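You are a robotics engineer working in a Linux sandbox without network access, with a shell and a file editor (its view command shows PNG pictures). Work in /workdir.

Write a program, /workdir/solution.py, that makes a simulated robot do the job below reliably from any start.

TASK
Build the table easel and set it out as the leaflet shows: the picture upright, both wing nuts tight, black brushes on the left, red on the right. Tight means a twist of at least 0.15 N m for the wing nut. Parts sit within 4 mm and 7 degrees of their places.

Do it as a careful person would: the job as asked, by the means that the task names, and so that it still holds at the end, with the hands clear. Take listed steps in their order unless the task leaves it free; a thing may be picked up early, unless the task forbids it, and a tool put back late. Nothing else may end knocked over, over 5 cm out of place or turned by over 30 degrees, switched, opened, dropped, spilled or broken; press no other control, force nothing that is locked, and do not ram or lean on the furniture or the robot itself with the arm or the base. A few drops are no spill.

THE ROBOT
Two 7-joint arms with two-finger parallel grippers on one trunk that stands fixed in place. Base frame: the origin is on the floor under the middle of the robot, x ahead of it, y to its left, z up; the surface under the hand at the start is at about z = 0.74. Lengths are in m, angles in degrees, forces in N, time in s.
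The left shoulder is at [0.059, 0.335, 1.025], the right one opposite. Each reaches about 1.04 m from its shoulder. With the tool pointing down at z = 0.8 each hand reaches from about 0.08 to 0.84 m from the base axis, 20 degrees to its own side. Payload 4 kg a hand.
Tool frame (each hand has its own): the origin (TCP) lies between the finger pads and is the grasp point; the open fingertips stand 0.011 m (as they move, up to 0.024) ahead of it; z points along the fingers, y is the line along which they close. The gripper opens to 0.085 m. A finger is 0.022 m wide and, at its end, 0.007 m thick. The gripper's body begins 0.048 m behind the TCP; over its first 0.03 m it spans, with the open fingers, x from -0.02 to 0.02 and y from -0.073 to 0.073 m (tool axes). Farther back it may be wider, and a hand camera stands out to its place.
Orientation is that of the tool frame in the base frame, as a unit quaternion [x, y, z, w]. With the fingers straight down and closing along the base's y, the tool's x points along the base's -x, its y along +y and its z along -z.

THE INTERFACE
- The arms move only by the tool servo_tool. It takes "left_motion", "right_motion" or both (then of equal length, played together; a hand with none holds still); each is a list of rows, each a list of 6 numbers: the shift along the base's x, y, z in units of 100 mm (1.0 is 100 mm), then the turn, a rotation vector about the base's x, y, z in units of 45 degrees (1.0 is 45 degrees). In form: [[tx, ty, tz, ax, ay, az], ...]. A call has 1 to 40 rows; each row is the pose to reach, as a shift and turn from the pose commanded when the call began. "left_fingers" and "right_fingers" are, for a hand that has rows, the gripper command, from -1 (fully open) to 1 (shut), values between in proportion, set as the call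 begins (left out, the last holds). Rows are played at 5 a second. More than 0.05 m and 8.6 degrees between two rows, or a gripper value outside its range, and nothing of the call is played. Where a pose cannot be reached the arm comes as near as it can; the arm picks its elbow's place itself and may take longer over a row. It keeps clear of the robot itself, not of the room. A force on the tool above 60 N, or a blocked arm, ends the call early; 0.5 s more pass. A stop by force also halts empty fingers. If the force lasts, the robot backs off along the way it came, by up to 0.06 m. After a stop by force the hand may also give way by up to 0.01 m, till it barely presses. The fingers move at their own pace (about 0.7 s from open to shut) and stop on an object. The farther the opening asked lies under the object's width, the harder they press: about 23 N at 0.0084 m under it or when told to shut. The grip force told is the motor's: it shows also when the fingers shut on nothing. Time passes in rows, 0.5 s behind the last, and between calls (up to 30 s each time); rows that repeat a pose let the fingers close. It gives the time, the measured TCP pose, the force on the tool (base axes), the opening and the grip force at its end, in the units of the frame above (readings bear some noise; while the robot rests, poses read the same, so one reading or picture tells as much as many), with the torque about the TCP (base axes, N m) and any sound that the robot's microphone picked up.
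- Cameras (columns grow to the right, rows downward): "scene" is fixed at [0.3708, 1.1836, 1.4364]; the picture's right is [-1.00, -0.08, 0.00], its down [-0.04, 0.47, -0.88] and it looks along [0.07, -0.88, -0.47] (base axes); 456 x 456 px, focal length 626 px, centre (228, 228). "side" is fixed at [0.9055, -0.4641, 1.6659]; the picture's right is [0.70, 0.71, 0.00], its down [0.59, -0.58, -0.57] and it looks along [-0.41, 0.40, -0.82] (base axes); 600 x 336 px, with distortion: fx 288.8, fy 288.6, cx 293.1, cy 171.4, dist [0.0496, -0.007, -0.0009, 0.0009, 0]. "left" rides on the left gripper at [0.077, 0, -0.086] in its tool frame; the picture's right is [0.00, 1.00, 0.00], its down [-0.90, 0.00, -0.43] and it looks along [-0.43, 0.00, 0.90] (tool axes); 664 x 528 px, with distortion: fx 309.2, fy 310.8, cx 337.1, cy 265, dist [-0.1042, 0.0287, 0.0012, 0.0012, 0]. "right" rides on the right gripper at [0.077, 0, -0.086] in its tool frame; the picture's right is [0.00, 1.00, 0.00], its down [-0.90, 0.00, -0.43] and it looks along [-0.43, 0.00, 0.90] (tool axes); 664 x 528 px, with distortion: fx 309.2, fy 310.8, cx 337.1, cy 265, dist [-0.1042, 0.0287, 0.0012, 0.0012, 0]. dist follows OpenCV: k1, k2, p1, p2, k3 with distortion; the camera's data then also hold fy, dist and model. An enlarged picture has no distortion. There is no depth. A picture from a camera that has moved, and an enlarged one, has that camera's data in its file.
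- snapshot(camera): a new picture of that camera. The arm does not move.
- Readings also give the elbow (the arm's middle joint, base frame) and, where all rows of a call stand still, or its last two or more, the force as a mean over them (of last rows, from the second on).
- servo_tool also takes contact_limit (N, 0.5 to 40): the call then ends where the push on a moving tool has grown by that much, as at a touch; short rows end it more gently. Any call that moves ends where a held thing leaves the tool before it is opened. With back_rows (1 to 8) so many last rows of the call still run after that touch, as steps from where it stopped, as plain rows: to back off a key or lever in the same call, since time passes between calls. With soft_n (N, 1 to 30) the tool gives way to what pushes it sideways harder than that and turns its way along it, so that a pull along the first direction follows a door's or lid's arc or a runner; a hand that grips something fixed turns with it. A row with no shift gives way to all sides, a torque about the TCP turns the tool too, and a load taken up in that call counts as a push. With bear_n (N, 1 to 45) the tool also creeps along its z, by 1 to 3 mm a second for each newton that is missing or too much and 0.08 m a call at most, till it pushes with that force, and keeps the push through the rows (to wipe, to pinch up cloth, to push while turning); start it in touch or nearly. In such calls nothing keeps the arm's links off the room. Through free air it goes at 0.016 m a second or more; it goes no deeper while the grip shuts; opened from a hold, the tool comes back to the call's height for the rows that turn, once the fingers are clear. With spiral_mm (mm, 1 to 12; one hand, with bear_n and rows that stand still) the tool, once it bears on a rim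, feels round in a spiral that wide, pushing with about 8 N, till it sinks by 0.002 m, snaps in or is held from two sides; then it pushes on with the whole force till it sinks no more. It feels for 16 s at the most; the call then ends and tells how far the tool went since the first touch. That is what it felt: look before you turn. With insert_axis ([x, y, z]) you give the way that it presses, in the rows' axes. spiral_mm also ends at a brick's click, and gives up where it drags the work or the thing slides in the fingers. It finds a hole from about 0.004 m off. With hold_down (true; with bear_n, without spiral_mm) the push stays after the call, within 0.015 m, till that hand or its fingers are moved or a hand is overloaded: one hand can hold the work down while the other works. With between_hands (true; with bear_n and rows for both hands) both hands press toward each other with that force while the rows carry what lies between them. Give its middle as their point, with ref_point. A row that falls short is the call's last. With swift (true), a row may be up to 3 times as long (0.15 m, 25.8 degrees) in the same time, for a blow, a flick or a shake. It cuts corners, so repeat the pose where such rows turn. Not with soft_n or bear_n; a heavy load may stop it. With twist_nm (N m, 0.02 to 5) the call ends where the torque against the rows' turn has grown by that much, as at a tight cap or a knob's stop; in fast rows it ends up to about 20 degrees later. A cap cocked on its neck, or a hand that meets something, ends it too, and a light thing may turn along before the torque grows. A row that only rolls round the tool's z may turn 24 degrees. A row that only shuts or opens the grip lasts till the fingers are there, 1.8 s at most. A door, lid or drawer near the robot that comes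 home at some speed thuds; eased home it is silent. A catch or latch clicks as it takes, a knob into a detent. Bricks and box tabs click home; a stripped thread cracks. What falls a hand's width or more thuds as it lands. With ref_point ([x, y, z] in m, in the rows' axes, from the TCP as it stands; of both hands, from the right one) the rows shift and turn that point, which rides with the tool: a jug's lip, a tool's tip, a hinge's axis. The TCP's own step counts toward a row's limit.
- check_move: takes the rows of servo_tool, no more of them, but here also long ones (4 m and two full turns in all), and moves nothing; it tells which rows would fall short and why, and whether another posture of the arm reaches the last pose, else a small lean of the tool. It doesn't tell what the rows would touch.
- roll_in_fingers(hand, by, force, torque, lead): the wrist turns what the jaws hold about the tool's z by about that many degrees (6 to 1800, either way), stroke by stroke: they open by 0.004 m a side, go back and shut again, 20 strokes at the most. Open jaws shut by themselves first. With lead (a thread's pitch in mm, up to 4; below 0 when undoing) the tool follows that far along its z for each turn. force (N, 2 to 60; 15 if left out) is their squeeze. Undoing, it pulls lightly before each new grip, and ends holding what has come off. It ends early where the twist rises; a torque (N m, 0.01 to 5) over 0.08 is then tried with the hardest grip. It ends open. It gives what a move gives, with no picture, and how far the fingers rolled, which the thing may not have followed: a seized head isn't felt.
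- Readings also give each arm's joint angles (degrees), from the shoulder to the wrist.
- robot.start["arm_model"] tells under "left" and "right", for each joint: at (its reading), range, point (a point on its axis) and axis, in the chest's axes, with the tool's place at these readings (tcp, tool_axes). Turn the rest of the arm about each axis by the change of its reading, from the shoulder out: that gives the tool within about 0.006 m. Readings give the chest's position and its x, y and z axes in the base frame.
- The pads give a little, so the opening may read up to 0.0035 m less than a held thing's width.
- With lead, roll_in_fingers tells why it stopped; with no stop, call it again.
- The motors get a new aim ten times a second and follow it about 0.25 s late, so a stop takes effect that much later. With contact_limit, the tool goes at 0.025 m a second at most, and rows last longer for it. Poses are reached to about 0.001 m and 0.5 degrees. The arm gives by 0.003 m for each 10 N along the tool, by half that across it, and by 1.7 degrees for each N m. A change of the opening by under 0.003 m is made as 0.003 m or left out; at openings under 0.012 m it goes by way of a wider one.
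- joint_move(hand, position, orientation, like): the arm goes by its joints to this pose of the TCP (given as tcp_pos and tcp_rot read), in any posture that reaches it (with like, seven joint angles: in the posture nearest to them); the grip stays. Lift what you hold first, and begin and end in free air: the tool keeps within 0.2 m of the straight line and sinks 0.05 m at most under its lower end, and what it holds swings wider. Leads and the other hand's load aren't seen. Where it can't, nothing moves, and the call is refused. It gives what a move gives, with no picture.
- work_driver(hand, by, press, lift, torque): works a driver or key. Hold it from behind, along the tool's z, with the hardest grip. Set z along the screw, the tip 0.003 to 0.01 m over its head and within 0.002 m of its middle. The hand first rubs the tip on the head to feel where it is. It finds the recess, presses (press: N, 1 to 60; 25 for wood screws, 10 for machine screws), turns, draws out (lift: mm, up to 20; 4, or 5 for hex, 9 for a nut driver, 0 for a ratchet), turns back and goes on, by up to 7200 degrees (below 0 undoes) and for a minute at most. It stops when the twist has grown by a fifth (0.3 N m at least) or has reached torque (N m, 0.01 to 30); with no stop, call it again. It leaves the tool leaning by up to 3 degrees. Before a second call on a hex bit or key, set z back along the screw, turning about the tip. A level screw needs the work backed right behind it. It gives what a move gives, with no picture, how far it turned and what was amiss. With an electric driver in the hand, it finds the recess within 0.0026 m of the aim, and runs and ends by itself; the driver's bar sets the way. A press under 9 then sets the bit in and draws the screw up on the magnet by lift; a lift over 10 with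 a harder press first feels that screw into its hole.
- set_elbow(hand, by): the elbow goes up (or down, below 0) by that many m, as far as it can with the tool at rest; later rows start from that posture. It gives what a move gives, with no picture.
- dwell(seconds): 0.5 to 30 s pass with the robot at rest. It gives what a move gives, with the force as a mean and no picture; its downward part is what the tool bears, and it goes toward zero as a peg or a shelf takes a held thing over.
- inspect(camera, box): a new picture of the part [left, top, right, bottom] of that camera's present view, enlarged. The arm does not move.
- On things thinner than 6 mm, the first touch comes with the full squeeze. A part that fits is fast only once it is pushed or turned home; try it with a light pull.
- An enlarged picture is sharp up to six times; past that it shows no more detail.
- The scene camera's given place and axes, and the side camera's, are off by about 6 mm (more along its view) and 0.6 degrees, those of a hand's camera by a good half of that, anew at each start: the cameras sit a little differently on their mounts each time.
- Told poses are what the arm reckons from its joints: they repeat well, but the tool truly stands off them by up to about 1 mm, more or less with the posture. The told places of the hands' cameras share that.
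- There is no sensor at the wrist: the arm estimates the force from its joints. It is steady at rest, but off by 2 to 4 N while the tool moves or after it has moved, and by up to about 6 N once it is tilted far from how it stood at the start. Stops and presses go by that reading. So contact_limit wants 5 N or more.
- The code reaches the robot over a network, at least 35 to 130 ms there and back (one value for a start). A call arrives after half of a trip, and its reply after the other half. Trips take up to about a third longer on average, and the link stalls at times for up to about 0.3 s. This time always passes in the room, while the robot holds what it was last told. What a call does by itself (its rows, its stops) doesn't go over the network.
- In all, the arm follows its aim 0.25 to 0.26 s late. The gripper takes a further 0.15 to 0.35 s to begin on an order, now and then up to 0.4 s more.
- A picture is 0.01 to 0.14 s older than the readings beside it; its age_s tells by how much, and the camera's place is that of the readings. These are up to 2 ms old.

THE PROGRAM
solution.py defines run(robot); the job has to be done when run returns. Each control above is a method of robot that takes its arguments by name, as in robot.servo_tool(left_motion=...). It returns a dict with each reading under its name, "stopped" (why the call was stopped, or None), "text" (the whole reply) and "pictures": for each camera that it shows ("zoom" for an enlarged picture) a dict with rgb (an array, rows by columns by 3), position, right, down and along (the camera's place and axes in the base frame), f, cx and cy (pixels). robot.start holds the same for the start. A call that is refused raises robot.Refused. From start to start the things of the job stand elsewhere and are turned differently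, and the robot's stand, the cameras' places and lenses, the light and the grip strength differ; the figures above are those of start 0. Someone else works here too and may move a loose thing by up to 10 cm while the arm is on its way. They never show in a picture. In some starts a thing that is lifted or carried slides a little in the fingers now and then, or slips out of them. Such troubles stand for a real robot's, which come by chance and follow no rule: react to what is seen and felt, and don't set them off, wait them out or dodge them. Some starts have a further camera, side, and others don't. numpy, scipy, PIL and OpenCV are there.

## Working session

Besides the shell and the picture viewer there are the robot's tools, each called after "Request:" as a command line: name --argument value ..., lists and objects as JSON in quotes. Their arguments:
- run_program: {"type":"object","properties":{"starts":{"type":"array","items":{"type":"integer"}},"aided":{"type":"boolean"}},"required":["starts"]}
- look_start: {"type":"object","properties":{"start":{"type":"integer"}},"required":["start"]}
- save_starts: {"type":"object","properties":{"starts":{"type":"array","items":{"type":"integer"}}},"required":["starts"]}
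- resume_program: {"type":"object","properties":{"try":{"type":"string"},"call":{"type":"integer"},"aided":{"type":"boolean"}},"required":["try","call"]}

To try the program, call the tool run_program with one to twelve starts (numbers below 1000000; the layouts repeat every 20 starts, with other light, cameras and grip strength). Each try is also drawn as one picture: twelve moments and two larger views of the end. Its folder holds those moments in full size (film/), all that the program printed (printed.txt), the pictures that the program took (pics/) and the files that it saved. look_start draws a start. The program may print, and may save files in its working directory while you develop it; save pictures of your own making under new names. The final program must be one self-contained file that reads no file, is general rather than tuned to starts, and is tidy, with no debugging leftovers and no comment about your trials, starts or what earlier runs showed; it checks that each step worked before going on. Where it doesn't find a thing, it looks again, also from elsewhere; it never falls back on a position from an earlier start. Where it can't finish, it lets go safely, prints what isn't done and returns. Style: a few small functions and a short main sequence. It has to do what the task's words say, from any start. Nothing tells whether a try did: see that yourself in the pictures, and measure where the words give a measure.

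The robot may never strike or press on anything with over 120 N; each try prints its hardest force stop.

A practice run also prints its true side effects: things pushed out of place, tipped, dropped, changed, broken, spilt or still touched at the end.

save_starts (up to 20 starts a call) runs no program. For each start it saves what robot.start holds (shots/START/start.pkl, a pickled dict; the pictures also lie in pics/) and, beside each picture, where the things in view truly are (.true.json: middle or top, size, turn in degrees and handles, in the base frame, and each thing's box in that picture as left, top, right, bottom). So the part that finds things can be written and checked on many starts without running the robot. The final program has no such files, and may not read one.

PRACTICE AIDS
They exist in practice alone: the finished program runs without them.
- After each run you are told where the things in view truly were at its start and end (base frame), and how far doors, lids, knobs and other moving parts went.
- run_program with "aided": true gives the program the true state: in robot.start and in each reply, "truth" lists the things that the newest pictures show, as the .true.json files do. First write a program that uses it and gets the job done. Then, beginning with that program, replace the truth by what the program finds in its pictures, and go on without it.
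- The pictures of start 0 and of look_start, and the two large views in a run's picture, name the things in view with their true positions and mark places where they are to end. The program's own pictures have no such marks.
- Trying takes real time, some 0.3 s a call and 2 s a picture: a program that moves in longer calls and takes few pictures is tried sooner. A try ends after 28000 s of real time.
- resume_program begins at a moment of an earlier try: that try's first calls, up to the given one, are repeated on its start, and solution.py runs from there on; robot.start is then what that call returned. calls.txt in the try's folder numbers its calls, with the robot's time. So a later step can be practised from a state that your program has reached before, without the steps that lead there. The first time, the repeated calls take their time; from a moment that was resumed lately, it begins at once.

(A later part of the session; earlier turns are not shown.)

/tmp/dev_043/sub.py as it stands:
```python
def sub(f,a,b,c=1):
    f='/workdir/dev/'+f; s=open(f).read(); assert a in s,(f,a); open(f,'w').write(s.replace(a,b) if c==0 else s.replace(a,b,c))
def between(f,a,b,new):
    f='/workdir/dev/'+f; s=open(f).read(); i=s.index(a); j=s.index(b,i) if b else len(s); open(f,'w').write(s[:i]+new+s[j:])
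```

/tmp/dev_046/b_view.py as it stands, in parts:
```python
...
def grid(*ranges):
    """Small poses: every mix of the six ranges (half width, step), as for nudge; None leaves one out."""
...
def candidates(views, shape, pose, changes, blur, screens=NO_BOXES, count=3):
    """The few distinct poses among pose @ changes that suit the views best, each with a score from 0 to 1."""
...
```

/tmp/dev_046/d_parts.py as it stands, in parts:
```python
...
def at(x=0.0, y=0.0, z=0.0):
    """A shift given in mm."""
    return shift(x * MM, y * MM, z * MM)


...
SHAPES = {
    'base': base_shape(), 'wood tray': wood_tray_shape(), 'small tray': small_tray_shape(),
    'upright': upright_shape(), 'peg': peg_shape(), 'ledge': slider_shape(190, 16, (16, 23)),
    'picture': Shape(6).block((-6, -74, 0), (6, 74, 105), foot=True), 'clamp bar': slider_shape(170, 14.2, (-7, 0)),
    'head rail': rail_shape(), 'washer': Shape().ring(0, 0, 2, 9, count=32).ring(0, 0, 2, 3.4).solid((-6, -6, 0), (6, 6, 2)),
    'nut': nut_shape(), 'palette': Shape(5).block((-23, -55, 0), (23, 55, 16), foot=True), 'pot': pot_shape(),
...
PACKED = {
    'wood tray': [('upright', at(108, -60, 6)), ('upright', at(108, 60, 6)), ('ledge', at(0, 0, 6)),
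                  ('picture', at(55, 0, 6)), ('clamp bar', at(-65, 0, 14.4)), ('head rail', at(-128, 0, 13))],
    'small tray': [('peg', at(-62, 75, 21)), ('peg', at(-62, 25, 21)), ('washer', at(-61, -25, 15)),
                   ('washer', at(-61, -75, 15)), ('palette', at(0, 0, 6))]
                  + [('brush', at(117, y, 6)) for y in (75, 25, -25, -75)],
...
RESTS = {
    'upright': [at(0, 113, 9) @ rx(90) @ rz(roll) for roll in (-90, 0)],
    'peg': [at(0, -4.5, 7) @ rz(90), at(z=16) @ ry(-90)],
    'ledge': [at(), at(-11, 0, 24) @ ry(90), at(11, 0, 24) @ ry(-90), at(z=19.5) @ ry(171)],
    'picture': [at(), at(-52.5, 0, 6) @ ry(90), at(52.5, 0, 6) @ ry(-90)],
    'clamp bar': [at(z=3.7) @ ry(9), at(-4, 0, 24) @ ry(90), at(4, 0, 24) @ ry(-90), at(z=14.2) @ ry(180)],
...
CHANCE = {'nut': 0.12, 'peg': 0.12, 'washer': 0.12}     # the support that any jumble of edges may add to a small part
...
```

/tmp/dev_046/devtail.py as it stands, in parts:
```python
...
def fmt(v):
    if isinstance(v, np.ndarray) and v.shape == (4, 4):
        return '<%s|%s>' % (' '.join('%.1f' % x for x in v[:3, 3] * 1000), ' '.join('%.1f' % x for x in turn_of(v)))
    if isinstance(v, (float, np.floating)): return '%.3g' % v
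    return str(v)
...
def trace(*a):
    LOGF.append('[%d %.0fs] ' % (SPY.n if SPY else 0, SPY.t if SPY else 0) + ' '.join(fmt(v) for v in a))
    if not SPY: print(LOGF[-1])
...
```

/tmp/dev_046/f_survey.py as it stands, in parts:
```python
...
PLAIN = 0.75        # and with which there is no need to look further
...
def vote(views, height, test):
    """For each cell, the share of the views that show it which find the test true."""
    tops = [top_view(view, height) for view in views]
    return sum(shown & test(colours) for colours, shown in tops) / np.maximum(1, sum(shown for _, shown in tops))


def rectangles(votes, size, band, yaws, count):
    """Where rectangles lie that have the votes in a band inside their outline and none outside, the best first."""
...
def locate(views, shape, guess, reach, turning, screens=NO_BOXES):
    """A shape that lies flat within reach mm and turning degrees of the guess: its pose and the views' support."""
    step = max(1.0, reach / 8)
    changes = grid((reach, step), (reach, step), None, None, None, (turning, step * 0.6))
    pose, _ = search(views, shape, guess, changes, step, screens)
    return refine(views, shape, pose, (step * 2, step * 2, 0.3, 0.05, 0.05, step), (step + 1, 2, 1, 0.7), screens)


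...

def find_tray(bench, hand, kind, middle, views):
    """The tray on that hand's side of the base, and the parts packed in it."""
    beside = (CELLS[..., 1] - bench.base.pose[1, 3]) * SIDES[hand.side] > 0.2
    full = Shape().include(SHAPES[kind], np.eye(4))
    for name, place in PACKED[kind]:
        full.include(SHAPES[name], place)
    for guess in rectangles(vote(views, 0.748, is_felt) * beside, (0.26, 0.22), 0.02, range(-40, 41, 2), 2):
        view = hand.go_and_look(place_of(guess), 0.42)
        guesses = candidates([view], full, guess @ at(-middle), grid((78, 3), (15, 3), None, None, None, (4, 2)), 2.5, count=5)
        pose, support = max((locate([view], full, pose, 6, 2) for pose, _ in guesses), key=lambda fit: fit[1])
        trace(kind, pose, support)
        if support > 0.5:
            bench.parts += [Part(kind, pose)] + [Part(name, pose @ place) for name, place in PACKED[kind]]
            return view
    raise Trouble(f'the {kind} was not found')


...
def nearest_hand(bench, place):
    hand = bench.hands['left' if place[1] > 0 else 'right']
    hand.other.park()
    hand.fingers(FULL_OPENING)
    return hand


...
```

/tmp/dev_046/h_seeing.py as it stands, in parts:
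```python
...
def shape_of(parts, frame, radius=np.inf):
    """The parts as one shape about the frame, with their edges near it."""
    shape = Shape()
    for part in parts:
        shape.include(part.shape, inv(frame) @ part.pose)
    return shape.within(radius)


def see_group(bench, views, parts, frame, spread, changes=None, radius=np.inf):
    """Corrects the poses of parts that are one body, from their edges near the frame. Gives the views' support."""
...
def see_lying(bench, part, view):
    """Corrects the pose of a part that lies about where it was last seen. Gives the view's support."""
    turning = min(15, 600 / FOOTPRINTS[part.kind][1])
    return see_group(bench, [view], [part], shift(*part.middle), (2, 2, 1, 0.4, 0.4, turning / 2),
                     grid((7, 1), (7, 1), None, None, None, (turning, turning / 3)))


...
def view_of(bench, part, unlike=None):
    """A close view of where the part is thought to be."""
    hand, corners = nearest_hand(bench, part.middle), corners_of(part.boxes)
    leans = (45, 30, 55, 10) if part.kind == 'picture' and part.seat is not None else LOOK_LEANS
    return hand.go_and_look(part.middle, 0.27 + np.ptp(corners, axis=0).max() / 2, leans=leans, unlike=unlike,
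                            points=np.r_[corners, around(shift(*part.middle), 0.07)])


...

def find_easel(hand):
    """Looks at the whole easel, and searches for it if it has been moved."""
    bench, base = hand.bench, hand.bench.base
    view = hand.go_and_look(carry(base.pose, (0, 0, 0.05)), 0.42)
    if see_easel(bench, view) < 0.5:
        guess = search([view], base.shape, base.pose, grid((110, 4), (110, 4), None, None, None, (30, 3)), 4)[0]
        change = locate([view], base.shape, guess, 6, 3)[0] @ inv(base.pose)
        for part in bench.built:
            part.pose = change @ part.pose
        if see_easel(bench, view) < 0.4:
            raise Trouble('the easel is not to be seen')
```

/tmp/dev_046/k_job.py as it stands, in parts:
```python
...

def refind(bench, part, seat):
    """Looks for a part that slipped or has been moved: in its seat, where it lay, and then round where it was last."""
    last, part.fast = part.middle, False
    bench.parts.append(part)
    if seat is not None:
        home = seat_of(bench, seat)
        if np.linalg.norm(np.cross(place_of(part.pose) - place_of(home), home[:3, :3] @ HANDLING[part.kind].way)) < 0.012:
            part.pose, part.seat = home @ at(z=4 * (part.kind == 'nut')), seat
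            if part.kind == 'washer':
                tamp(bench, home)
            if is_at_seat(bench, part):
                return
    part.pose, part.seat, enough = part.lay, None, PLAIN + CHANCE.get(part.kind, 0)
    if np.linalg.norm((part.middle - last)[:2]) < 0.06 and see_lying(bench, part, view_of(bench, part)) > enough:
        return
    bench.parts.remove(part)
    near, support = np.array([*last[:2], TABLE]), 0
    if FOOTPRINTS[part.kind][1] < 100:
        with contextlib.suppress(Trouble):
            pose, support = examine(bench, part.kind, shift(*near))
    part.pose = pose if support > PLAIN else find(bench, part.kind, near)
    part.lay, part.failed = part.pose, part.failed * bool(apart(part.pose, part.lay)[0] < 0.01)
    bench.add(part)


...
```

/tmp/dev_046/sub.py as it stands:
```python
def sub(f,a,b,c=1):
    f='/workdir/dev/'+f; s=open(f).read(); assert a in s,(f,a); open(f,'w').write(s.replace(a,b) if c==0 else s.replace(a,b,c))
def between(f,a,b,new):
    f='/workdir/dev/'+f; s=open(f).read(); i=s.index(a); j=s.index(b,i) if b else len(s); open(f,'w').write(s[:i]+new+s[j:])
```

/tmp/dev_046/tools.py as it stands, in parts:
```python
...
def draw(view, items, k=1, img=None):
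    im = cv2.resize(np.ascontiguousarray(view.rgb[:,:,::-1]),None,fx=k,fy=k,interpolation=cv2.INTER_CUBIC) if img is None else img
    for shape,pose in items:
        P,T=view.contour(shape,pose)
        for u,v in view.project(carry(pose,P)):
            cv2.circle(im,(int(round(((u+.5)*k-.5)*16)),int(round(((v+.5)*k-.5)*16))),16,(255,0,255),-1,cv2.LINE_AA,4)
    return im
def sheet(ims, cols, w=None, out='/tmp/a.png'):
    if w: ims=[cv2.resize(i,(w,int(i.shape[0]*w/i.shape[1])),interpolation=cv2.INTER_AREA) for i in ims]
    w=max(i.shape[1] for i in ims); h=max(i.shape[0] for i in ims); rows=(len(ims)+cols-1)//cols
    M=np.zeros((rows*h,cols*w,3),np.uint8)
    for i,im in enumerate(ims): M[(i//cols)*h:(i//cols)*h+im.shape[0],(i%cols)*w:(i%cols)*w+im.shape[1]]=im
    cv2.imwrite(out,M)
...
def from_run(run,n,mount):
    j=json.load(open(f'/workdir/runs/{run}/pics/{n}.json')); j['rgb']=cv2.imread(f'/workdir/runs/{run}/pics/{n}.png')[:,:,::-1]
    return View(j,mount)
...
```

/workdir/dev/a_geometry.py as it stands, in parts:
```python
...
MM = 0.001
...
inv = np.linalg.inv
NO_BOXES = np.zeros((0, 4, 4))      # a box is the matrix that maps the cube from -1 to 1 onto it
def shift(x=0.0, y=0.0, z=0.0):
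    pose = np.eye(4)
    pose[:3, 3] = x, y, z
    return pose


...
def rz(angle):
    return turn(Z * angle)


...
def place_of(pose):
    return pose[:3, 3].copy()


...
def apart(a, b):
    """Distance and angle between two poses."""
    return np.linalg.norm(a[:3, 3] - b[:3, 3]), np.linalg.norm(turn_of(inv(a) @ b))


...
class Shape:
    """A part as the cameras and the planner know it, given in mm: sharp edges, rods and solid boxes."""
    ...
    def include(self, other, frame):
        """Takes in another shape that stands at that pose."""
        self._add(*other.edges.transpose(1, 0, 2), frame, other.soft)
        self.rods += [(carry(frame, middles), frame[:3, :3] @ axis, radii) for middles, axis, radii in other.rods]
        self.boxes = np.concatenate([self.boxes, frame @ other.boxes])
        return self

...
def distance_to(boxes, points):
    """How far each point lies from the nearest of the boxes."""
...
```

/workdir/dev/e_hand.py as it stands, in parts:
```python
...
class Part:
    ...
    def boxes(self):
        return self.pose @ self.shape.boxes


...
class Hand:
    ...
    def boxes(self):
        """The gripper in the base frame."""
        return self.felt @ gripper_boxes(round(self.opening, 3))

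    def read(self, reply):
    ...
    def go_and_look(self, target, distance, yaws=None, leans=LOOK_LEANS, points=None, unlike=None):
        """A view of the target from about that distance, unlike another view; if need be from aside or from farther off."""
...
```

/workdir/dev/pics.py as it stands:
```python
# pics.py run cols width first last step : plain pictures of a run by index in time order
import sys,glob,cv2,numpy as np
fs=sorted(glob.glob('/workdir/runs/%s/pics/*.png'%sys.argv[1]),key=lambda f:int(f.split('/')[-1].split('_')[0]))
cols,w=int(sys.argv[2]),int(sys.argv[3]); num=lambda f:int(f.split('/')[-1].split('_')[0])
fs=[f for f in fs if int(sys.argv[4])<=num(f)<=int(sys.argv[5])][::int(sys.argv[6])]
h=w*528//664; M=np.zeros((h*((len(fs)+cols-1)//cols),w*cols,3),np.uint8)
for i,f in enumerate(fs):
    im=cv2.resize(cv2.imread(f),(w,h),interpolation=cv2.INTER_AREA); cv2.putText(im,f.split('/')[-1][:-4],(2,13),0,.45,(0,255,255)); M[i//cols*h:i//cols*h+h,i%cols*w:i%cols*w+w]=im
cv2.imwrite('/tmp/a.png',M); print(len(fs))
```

```bash
cd /workdir; cp -r dev /tmp/dev_pre047; cat > /tmp/e1.py <<'EOF'
exec(open('/workdir/dev/sub.py').read())
sub('f_survey.py','''def find_tray(bench, hand, kind, middle, views):''','''def fit_tray(view, shape, guess, changes, blur):
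    """The pose of a tray with its parts that has made one of the changes from the guess, and the view's support."""
    guesses = candidates([view], shape, guess, changes, blur, count=5)
    return max((locate([view], shape, pose, 6, 2) for pose, _ in guesses), key=lambda fit: fit[1])


def find_tray(bench, hand, kind, middle, views):''')
sub('f_survey.py','''        guesses = candidates([view], full, guess @ at(-middle), grid((78, 3), (15, 3), None, None, None, (4, 2)), 2.5, count=5)
        pose, support = max((locate([view], full, pose, 6, 2) for pose, _ in guesses), key=lambda fit: fit[1])
''','''        pose, support = fit_tray(view, full, guess @ at(-middle), grid((78, 3), (15, 3), None, None, None, (4, 2)), 2.5)
''')
sub('h_seeing.py','''def find_easel(hand):''','''def lying_on(bench, tray):
    """The loose parts that were last at rest on the tray."""
    above = tray.boxes[:1] @ np.diag([1, 1, 30, 1])
    return [part for part in bench.parts if part.kind in RESTS and part.seat is None
            and distance_to(above, place_of(part.lay)[None])[0] < MM]


def follow_tray(bench, part):
    """Looks for the tray that the part lay on, if any, and takes along all that lies on it. Tells whether it had shifted."""
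    for tray in [tray for tray in bench.parts if tray.kind in PACKED and part in lying_on(bench, tray)]:
        part.pose, group = part.lay, [tray, *lying_on(bench, tray)]
        view = nearest_hand(bench, tray.middle).go_and_look(place_of(tray.pose), 0.42)
        pose, support = fit_tray(view, shape_of(group, tray.pose), tray.pose,
                                 grid((102, 3), (102, 3), None, None, None, (20, 2)), 2.5)
        trace('tray', inv(tray.pose) @ pose, support)
        change, (distance, angle) = pose @ inv(tray.pose), apart(pose, tray.pose)
        if support > 0.5 and (distance > 3 * MM or angle > 1.2):
            for other in group:
                other.pose = other.lay = change @ other.lay
            return True
    return False


def find_easel(hand):''')
sub('k_job.py','''    part.pose, part.seat, enough = part.lay, None, PLAIN + CHANCE.get(part.kind, 0)
    if np.linalg.norm((part.middle - last)[:2]) < 0.06 and see_lying(bench, part, view_of(bench, part)) > enough:
        return
''','''    part.pose, part.seat = part.lay, None
    if np.linalg.norm((part.middle - last)[:2]) < 0.06:
        if lies_there(bench, part) or follow_tray(bench, part) and lies_there(bench, part):
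            return
''')
sub('k_job.py','''def refind(bench, part, seat):''','''def lies_there(bench, part):
    return see_lying(bench, part, view_of(bench, part)) > PLAIN + CHANCE.get(part.kind, 0)


def refind(bench, part, seat):''')
EOF
python3 /tmp/e1.py; grep -n "def distance_to" -A12 dev/a_geometry.py; python3 - <<'EOF'
import glob,json
fs=sorted(glob.glob('/workdir/runs/046_start157/pics/*_right.json'),key=lambda f:int(f.split('/')[-1].split('_')[0]))
import numpy as np
for f in fs:
    j=json.load(open(f)); p=np.array(j['position']); a=np.array(j['along']); h=p+a*(0.76-p[2])/a[2]
    n=int(f.split('/')[-1].split('_')[0])
    if n<80 or (n>1000 and p[2]>1.1 and -0.55<h[1]<-0.25): print(n,p.round(2),h[:2].round(2),end=' | ')
EOF
```

```text
244:def distance_to(boxes, points):
245-    """How far each point lies from the nearest of the boxes."""
246-    nearest = np.full(len(points), np.inf)
247-    for box in boxes:
248-        half = np.linalg.norm(box[:3, :3], axis=0)
249-        outside = np.maximum(np.abs((points - box[:3, 3]) @ (box[:3, :3] / half)) - half, 0)
250-        nearest = np.minimum(nearest, np.linalg.norm(outside, axis=1))
251-    return nearest
0 [ 0.38 -0.29  1.18] [ 0.58 -0.29] | 7 [ 0.27 -0.24  1.24] [ 0.5  -0.24] | 9 [ 0.27 -0.2   1.24] [ 0.5 -0.2] | 12 [ 0.31 -0.24  1.25] [ 0.55 -0.24] | 14 [ 0.48 -0.24  1.22] [ 0.83 -0.24] | 16 [ 0.48 -0.2   1.22] [ 0.83 -0.2 ] | 18 [ 0.51 -0.24  1.24] [ 0.88 -0.24] | 57 [ 0.53 -0.12  1.06] [0.53 0.05] | 62 [ 0.51 -0.09  1.  ] [0.59 0.07] | 74 [ 0.44 -0.03  1.03] [0.65 0.  ] | 77 [ 0.41 -0.22  1.13] [ 0.62 -0.34] | 1517 [ 0.68 -0.13  1.13] [ 0.68 -0.27] | 1518 [ 0.68 -0.13  1.13] [ 0.68 -0.27] | 1520 [ 0.71 -0.14  1.14] [ 0.72 -0.29] | 1522 [ 0.66 -0.16  1.14] [ 0.67 -0.31] | 1560 [ 0.72 -0.12  1.13] [ 0.72 -0.26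] | 1561 [ 0.72 -0.12  1.13] [ 0.72 -0.26] | 1563 [ 0.76 -0.13  1.14] [ 0.76 -0.28] | 1566 [ 0.7  -0.15  1.14] [ 0.71 -0.3 ] | 1591 [ 0.52 -0.12  1.13] [ 0.52 -0.27] | 1592 [ 0.52 -0.12  1.13] [ 0.52 -0.27] | 1594 [ 0.56 -0.13  1.14] [ 0.56 -0.28] | 1596 [ 0.51 -0.15  1.14] [ 0.51 -0.31] | 1712 [ 0.39 -0.49  1.1 ] [ 0.63 -0.49] | 1713 [ 0.39 -0.49  1.1 ] [ 0.63 -0.49] | 1715 [ 0.38 -0.45  1.1 ] [ 0.62 -0.45] | 1717 [ 0.42 -0.48  1.13] [ 0.67 -0.49] | 1812 [ 0.62 -0.21  1.12] [ 0.72 -0.38] | 1813 [ 0.62 -0.21  1.12] [ 0.72 -0.38] | 1815 [ 0.66 -0.21  1.12] [ 0.76 -0.38] | 1817 [ 0.63 -0.25  1.14] [ 0.73 -0.43] | 1851 [ 0.67 -0.11  1.12] [ 0.76 -0.27] | 1852 [ 0.67 -0.11  1.12] [ 0.76 -0.27] | 1854 [ 0.71 -0.1   1.13] [ 0.8  -0.27] | 1856 [ 0.67 -0.15  1.14] [ 0.77 -0.31] | 1943 [ 0.42 -0.14  1.11] [ 0.6  -0.25] | 1944 [ 0.42 -0.14  1.11] [ 0.6  -0.25] | 1948 [ 0.44 -0.17  1.13] [ 0.63 -0.29] | 1994 [ 0.44 -0.38  1.11] [ 0.63 -0.53] | 
```

```bash
cd /workdir; cat > /tmp/t1.py <<'EOF'
exec(open('/workdir/dev/tools.py').read())
import time
m=np.zeros(6); R='046_start157'
v=from_run(R,'077_right',m)
full=Shape().include(SHAPES['small tray'],np.eye(4))
for n,p in PACKED['small tray']: full.include(SHAPES[n],p)
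g=rectangles(vote([v],0.748,is_felt),(0.26,0.22),0.02,range(-40,41,2),1)[0]
pose,s=fit_tray(v,full,g@at(23),grid((78,3),(15,3),None,None,None,(4,2)),2.5); print(fmt(pose),s)
late=Shape().include(SHAPES['small tray'],np.eye(4))
for n,p in PACKED['small tray'][5:]: late.include(SHAPES[n],p)
ims=[draw(v,[(full,pose)])]
for n in (1712,1943,1994,1812,1517):
    w=from_run(R,'%d_right'%n,m); t=time.time()
    q,s=fit_tray(w,late,pose,grid((102,3),(102,3),None,None,None,(20,2)),2.5); print(n,fmt(inv(pose)@q),s,time.time()-t)
    ims.append(draw(w,[(late,q)]))
sheet(ims,3,520)
EOF
python3 /tmp/t1.py
```

```text
[0 0s]   rectangle <566.0 -294.0 740.0|0.0 0.0 0.0> 0.869
<592.0 -293.4 740.0|-0.0 0.0 0.1> 0.48064085447263016
1712 <-11.3 4.4 0.0|-0.0 -0.0 1.2> 0.3767441860465116 7.830238342285156
1943 <-15.6 -1.0 -0.0|-0.0 0.0 1.2> 0.5232558139534884 7.771117210388184
1994 <-16.9 1.4 0.0|0.0 -0.0 1.7> 0.34048257372654156 7.819201946258545
1812 <-21.6 1.4 0.0|-0.0 0.0 1.1> 0.4314159292035398 7.932519197463989
1517 <-24.3 2.4 -0.0|-0.0 -0.0 1.1> 0.40825688073394495 7.925285816192627
```

View /tmp/a.png

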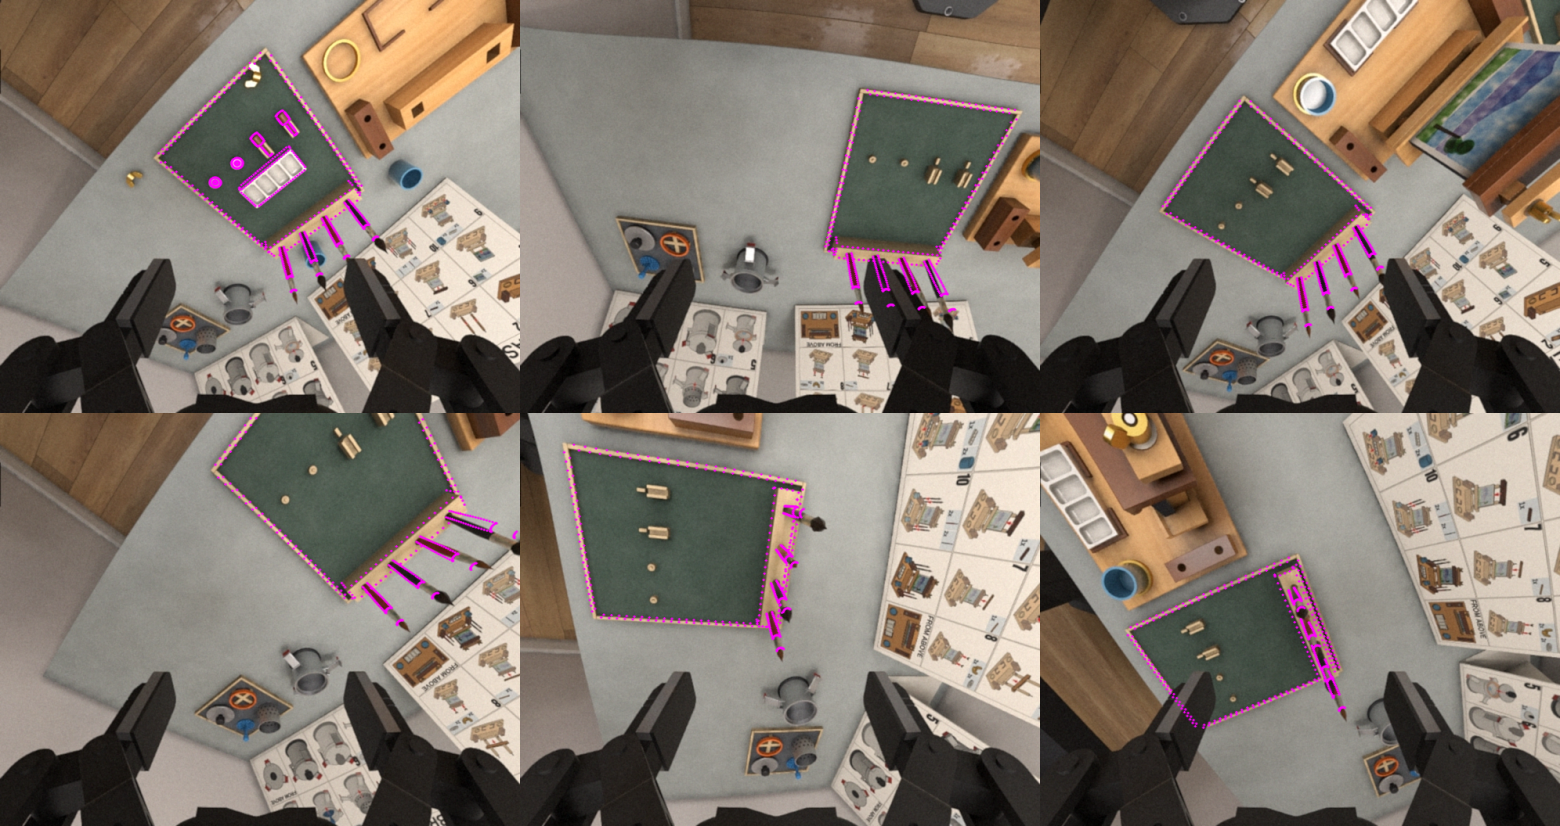

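```bash
cd /workdir; python3 - <<'EOF'
import glob,json
import numpy as np
fs=sorted(glob.glob('/workdir/runs/046_start157/pics/*.json'),key=lambda f:int(f.split('/')[-1].split('_')[0]))
for f in fs:
    j=json.load(open(f)); p=np.array(j['position']); a=np.array(j['along']); h=p+a*(0.8-p[2])/a[2]
    n=int(f.split('/')[-1].split('_')[0])
    if 1230<n<1530: print(f.split('/')[-1][:-5],h[:2].round(2),end=' | ')
EOF
```

```text
1239_zoom [0.67 0.04] | 1251_zoom [0.67 0.04] | 1263_zoom [0.67 0.04] | 1275_zoom [0.67 0.04] | 1288_zoom [0.67 0.04] | 1300_zoom [0.67 0.04] | 1312_zoom [0.67 0.03] | 1324_zoom [0.67 0.03] | 1332_zoom [ 0.59 -0.04] | 1346_zoom [ 0.59 -0.27] | 1353_zoom [ 0.59 -0.25] | 1355_zoom [ 0.48 -0.  ] | 1356_right [ 0.48 -0.  ] | 1359_right [0.48 0.03] | 1361_zoom [ 0.51 -0.  ] | 1362_zoom [ 0.51 -0.  ] | 1367_zoom [0.48 0.04] | 1373_right [0.48 0.02] | 1376_zoom [ 0.76 -0.09] | 1382_zoom [ 0.77 -0.08] | 1384_zoom [0.43 0.04] | 1385_right [0.43 0.04] | 1388_right [0.49 0.13] | 1390_zoom [0.47 0.09] | 1391_zoom [0.47 0.09] | 1398_zoom [0.49 0.14] | 1403_right [0.48 0.12] | 1419_zoom [ 0.76 -0.27] | 1464_zoom [ 0.79 -0.26] | 1471_zoom [ 0.8  -0.26] | 1480_zoom [ 0.34 -0.35] | 1485_zoom [ 0.49 -0.12] | 1486_right [ 0.49 -0.12] | 1489_right [ 0.5  -0.14] | 1491_zoom [ 0.47 -0.09] | 1492_zoom [ 0.47 -0.09] | 1498_zoom [ 0.5  -0.14] | 1503_right [ 0.49 -0.13] | 1511_zoom [ 0.86 -0.3 ] | 1514_zoom [ 0.69 -0.29] | 1517_right [ 0.68 -0.26] | 1518_right [ 0.68 -0.26] | 1520_right [ 0.72 -0.27] | 1522_right [ 0.67 -0.3 ] | 1525_zoom [ 0.82 -0.16] | 
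```

```bash
cd /workdir; python3 dev/pics.py 046_start157 4 400 1415 1518 1; sed -n 1415,1482p runs/046_start157/calls.txt | cut -c1-170 | awk 'NR%2==1'
```

```text
15
1415 2595.8 s snapshot
1417 2598.6 s servo_tool
1419 2600.2 s servo_tool
1421 2600.4 s inspect
1423 2603.1 s servo_tool
1425 2605.0 s servo_tool
1427 2609.8 s inspect
1429 2613.0 s servo_tool
1431 2615.7 s servo_tool
1433 2619.5 s servo_tool
1435 2624.2 s joint_move
1437 2630.2 s joint_move
1439 2632.7 s servo_tool
1441 2634.6 s servo_tool
1443 2639.3 s inspect
1445 2641.9 s servo_tool
1447 2642.0 s snapshot
1449 2643.7 s snapshot
1451 2645.4 s snapshot
1453 2650.5 s servo_tool
1455 2653.9 s joint_move
1457 2659.8 s joint_move
1459 2663.9 s servo_tool
1461 2664.7 s inspect
1463 2667.9 s servo_tool
1465 2671.4 s joint_move
1467 2677.3 s joint_move
1469 2681.3 s servo_tool
1471 2682.1 s inspect
1473 2686.7 s servo_tool
1475 2692.6 s servo_tool
1477 2694.1 s servo_tool
1479 2697.9 s inspect
1481 2704.2 s joint_move
```

View /tmp/a.png

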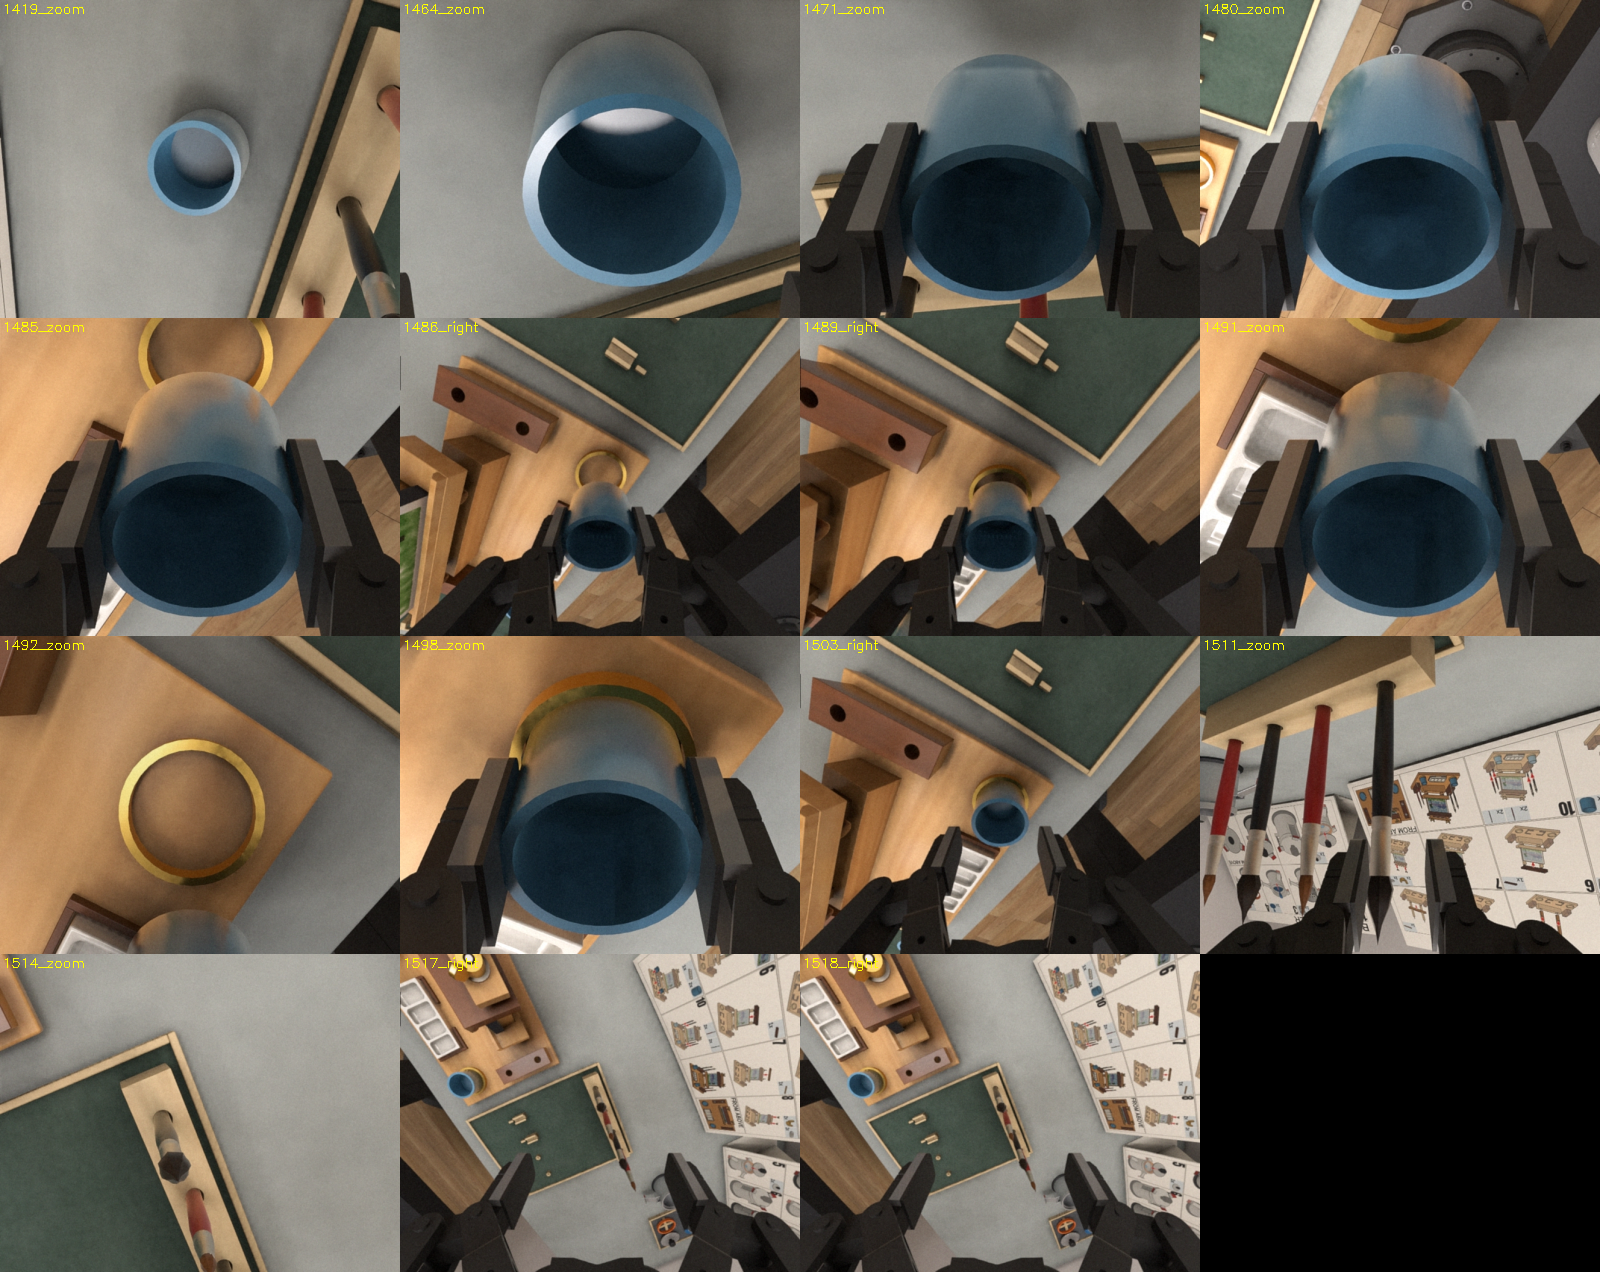

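```bash
cd /workdir; cat > /tmp/t2.py <<'EOF'
exec(open('/tmp/t1.py').read().split('ims=[')[0])
ims=[]
for n in ('1346_zoom','1353_zoom','1376_zoom','1419_zoom','1464_zoom','1471_zoom','1480_zoom','1511_zoom'):
    w=from_run(R,n,m); ims.append(draw(w,[(late,pose)]))
sheet(ims,4,400)
EOF
python3 /tmp/t2.py
```

```text
[0 0s]   rectangle <566.0 -294.0 740.0|0.0 0.0 0.0> 0.869
<592.0 -293.4 740.0|-0.0 0.0 0.1> 0.48064085447263016
```

View /tmp/a.png

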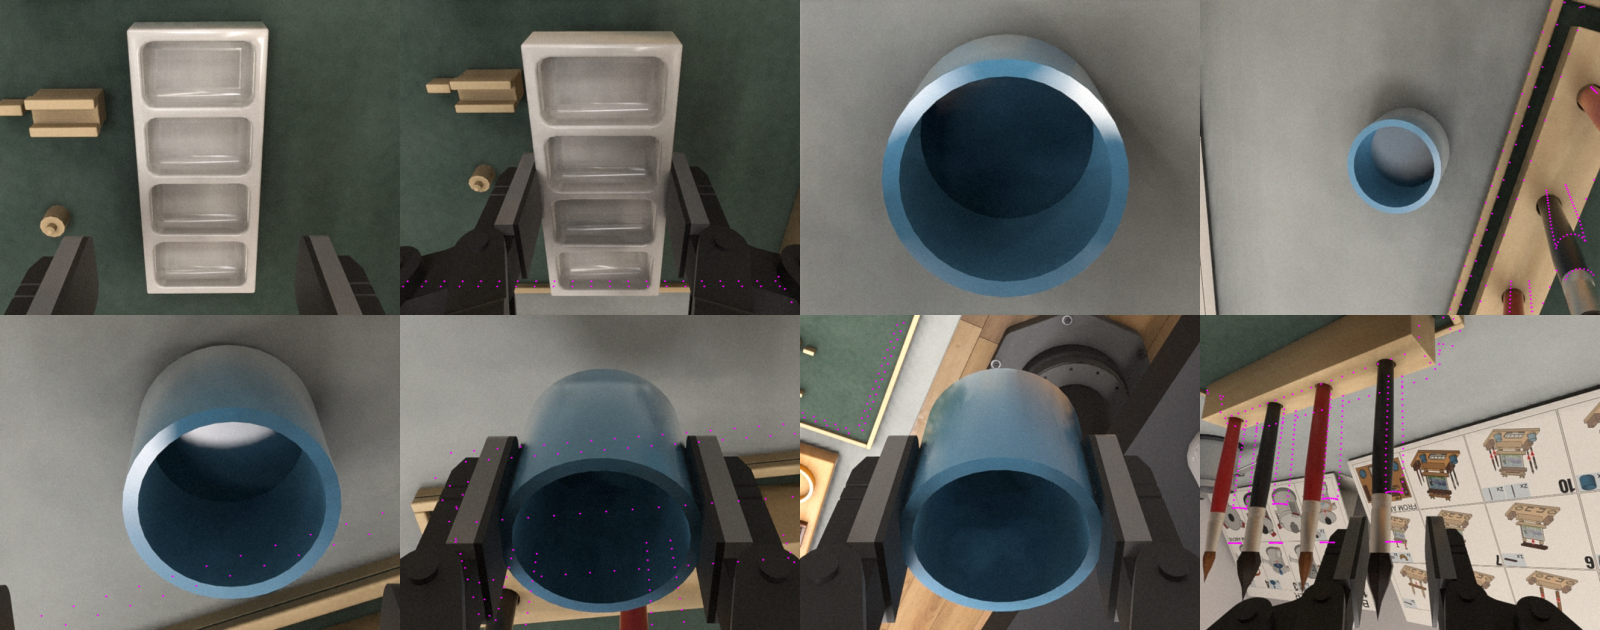

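```bash
cd /workdir; python3 - <<'EOF'
L=[l.split() for l in open('runs/046_start157/calls.txt')]
idx=[i for i,l in enumerate(L) if len(l)>3 and l[3] in('inspect','snapshot')]
import glob
fs=sorted(glob.glob('runs/046_start157/pics/*.png'),key=lambda f:int(f.split('/')[-1].split('_')[0]))
fs=[f for f in fs if not f.split('/')[-1].startswith('000')]
k=[i for i,f in enumerate(fs) if '1419_' in f][0]
print(len(fs),len(idx),idx[k],idx[k+1])
for l in L[idx[k]:idx[k+1]+1]: print(*l[:6],end=' | ')
EOF
```

```text
929 929 1349 1393
1350 2435.5 s inspect | 1351 2453.1 s servo_tool | 1352 2455.9 s servo_tool | 1353 2459.3 s servo_tool | 1354 2461.7 s servo_tool | 1355 2462.6 s servo_tool | 1356 2464.2 s servo_tool | 1357 2465.3 s servo_tool | 1358 2466.9 s servo_tool | 1359 2468.4 s servo_tool | 1360 2471.4 s servo_tool | 1361 2473.0 s servo_tool | 1362 2478.1 s servo_tool | 1363 2483.6 s servo_tool | 1364 2487.4 s servo_tool | 1365 2492.3 s joint_move | 1366 2495.1 s joint_move | 1367 2496.1 s servo_tool | 1368 2496.8 s servo_tool | 1369 2513.1 s servo_tool | 1370 2515.8 s joint_move | 1371 2518.4 s joint_move | 1372 2519.4 s servo_tool | 1373 2520.9 s servo_tool | 1374 2524.3 s servo_tool | 1375 2526.6 s servo_tool | 1376 2527.6 s servo_tool | 1377 2529.3 s servo_tool | 1378 2530.4 s servo_tool | 1379 2532.1 s servo_tool | 1380 2533.7 s servo_tool | 1381 2536.7 s servo_tool | 1382 2538.2 s servo_tool | 1383 2540.1 s servo_tool | 1384 2542.4 s joint_move | 1385 2544.8 s joint_move | 1386 2545.7 s servo_tool | 1387 2546.5 s servo_tool | 1388 2548.3 s servo_tool | 1389 2550.9 s servo_tool | 1390 2553.9 s joint_move | 1391 2556.7 s joint_move | 1392 2557.6 s servo_tool | 1393 2558.8 s servo_tool | 1394 2558.8 s inspect | 
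```

```bash
cd /workdir; cat > /tmp/e2.py <<'EOF'
exec(open('/workdir/dev/sub.py').read())
sub('h_seeing.py','''    return see_group(bench, [view], [part], shift(*part.middle), (2, 2, 1, 0.4, 0.4, turning / 2),
                     grid((7, 1), (7, 1), None, None, None, (turning, turning / 3)))
''','''    support = see_group(bench, [view], [part], shift(*part.middle), (2, 2, 1, 0.4, 0.4, turning / 2),
                        grid((7, 1), (7, 1), None, None, None, (turning, turning / 3)))
    if support < PLAIN and part.kind == 'brush' and part.pose[2, 2] > 0.9:      # it may lean in its hole
        support = see_group(bench, [view], [part], shift(*part.middle), (2, 2, 1, 2, 2, 0.4),
                            grid((8, 1), (8, 1), None, (4.5, 1.5), (4.5, 1.5)))
    return support
''')
sub('h_seeing.py','if support > 0.5 and (distance > 3 * MM','if support > 0.4 and (distance > 3 * MM')
EOF
python3 /tmp/e2.py; cat > /tmp/t3.py <<'EOF'
exec(open('/tmp/t1.py').read().split('ims=[')[0])
trace=lambda *a:print('   ',*map(fmt,a[3:]))
ims=[]
for n in ('1511_zoom','1514_zoom','1812_right','1994_right','1943_right'):
    w=from_run(R,n,m)
    q,s=fit_tray(w,late,pose@at(-17,1)@rz(1.2),grid((12,3),(12,3),None,None,None,(4,2)),2.5); print(n,fmt(inv(pose)@q),s)
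    b=types.SimpleNamespace(screens=lambda *a:NO_BOXES); it=[]
    for y in (75,-25):
        p=Part('brush',q@at(117,y,6)); p0=p.pose; s=see_lying(b,p,w); print('  ',y,fmt(inv(p0)@p.pose),s); it.append((p.shape,p.pose))
    ims.append(draw(w,it))
sheet(ims,3,530)
EOF
python3 /tmp/t3.py
```

```text
[0 0s]   rectangle <566.0 -294.0 740.0|0.0 0.0 0.0> 0.869
<592.0 -293.4 740.0|-0.0 0.0 0.1> 0.48064085447263016
1511_zoom <-20.3 4.7 -0.0|-0.0 -0.0 0.8> 0.40893470790378006
    inf <-0.2 -0.1 -0.4|0.4 -0.3 0.0> 0.597
    inf <-0.4 0.2 -0.3|-0.2 -0.7 -0.0> 0.63
   75 <0.9 0.4 -0.7|0.2 -1.0 0.0> 0.6301369863013698
    inf <-0.5 0.1 -1.1|0.2 -0.3 0.0> 0.37
    inf <0.0 -0.4 -0.0|0.1 -1.8 -0.0> 0.568
   -25 <2.5 0.2 -1.1|0.3 -2.1 0.0> 0.5679012345679012
1514_zoom <-20.1 2.8 0.0|-0.0 -0.0 1.1> 0.6067961165048543
    inf <-2.2 1.0 -0.1|-0.0 -0.5 0.0> 0.69
    inf <-0.0 -1.2 0.1|-1.7 -1.5 -0.0> 0.694
   75 <0.7 -2.8 0.1|-1.8 -2.0 0.0> 0.6944444444444444
    inf <-0.0 -1.8 0.2|-0.1 -0.1 -0.0> 0.571
    inf <0.5 -0.3 0.0|-0.7 0.7 -0.0> 0.579
   -25 <-0.5 -3.2 0.2|-0.7 0.6 0.0> 0.5789473684210527
1812_right <-21.6 1.4 0.0|-0.0 0.0 1.1> 0.44026548672566373
    inf <-0.0 0.1 -0.0|0.0 -0.0 0.0> 0.352
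    inf <8.5 -3.8 -0.0|3.1 3.3 0.0> 0.805
   75 <3.7 0.7 0.2|3.1 3.2 0.0> 0.8051948051948052
    inf <-0.6 0.7 -0.1|0.1 -0.2 0.0> 0.397
    inf <0.6 -0.2 -0.0|-0.1 -2.6 -0.0> 0.805
   -25 <4.2 0.5 -0.0|-0.1 -2.8 0.0> 0.8051948051948052
1994_right <-16.9 1.4 0.0|0.0 -0.0 1.7> 0.34048257372654156
    inf <-0.7 0.0 -0.1|-0.0 -0.0 -0.0> 0.0897
    inf <9.1 -3.1 0.1|2.6 4.7 0.0> 0.662
   75 <2.2 0.6 0.5|2.7 4.7 0.0> 0.6625
    inf <-0.8 0.2 -0.1|-0.2 0.0 -0.0> 0.407
    inf <0.0 -0.5 -0.1|-2.3 -0.3 0.0> 0.622
   -25 <-0.5 -3.9 -0.1|-2.5 -0.2 -0.0> 0.6219512195121951
1943_right <-15.6 -1.0 -0.0|-0.0 0.0 1.1> 0.5279069767441861
    inf <4.0 -2.6 -0.1|0.2 -0.1 2.4> 0.444
    inf <0.0 0.5 -0.1|1.6 -0.3 0.0> 0.512
   75 <4.5 0.4 -0.1|1.7 -0.4 2.4> 0.5121951219512195
    inf <-0.5 -0.4 -0.1|-0.0 0.0 0.0> 0.58
    inf <7.5 -4.1 -0.5|-3.1 -6.0 0.0> 0.84
   -25 <15.6 -9.4 0.0|-3.3 -5.9 0.0> 0.8395061728395061
```

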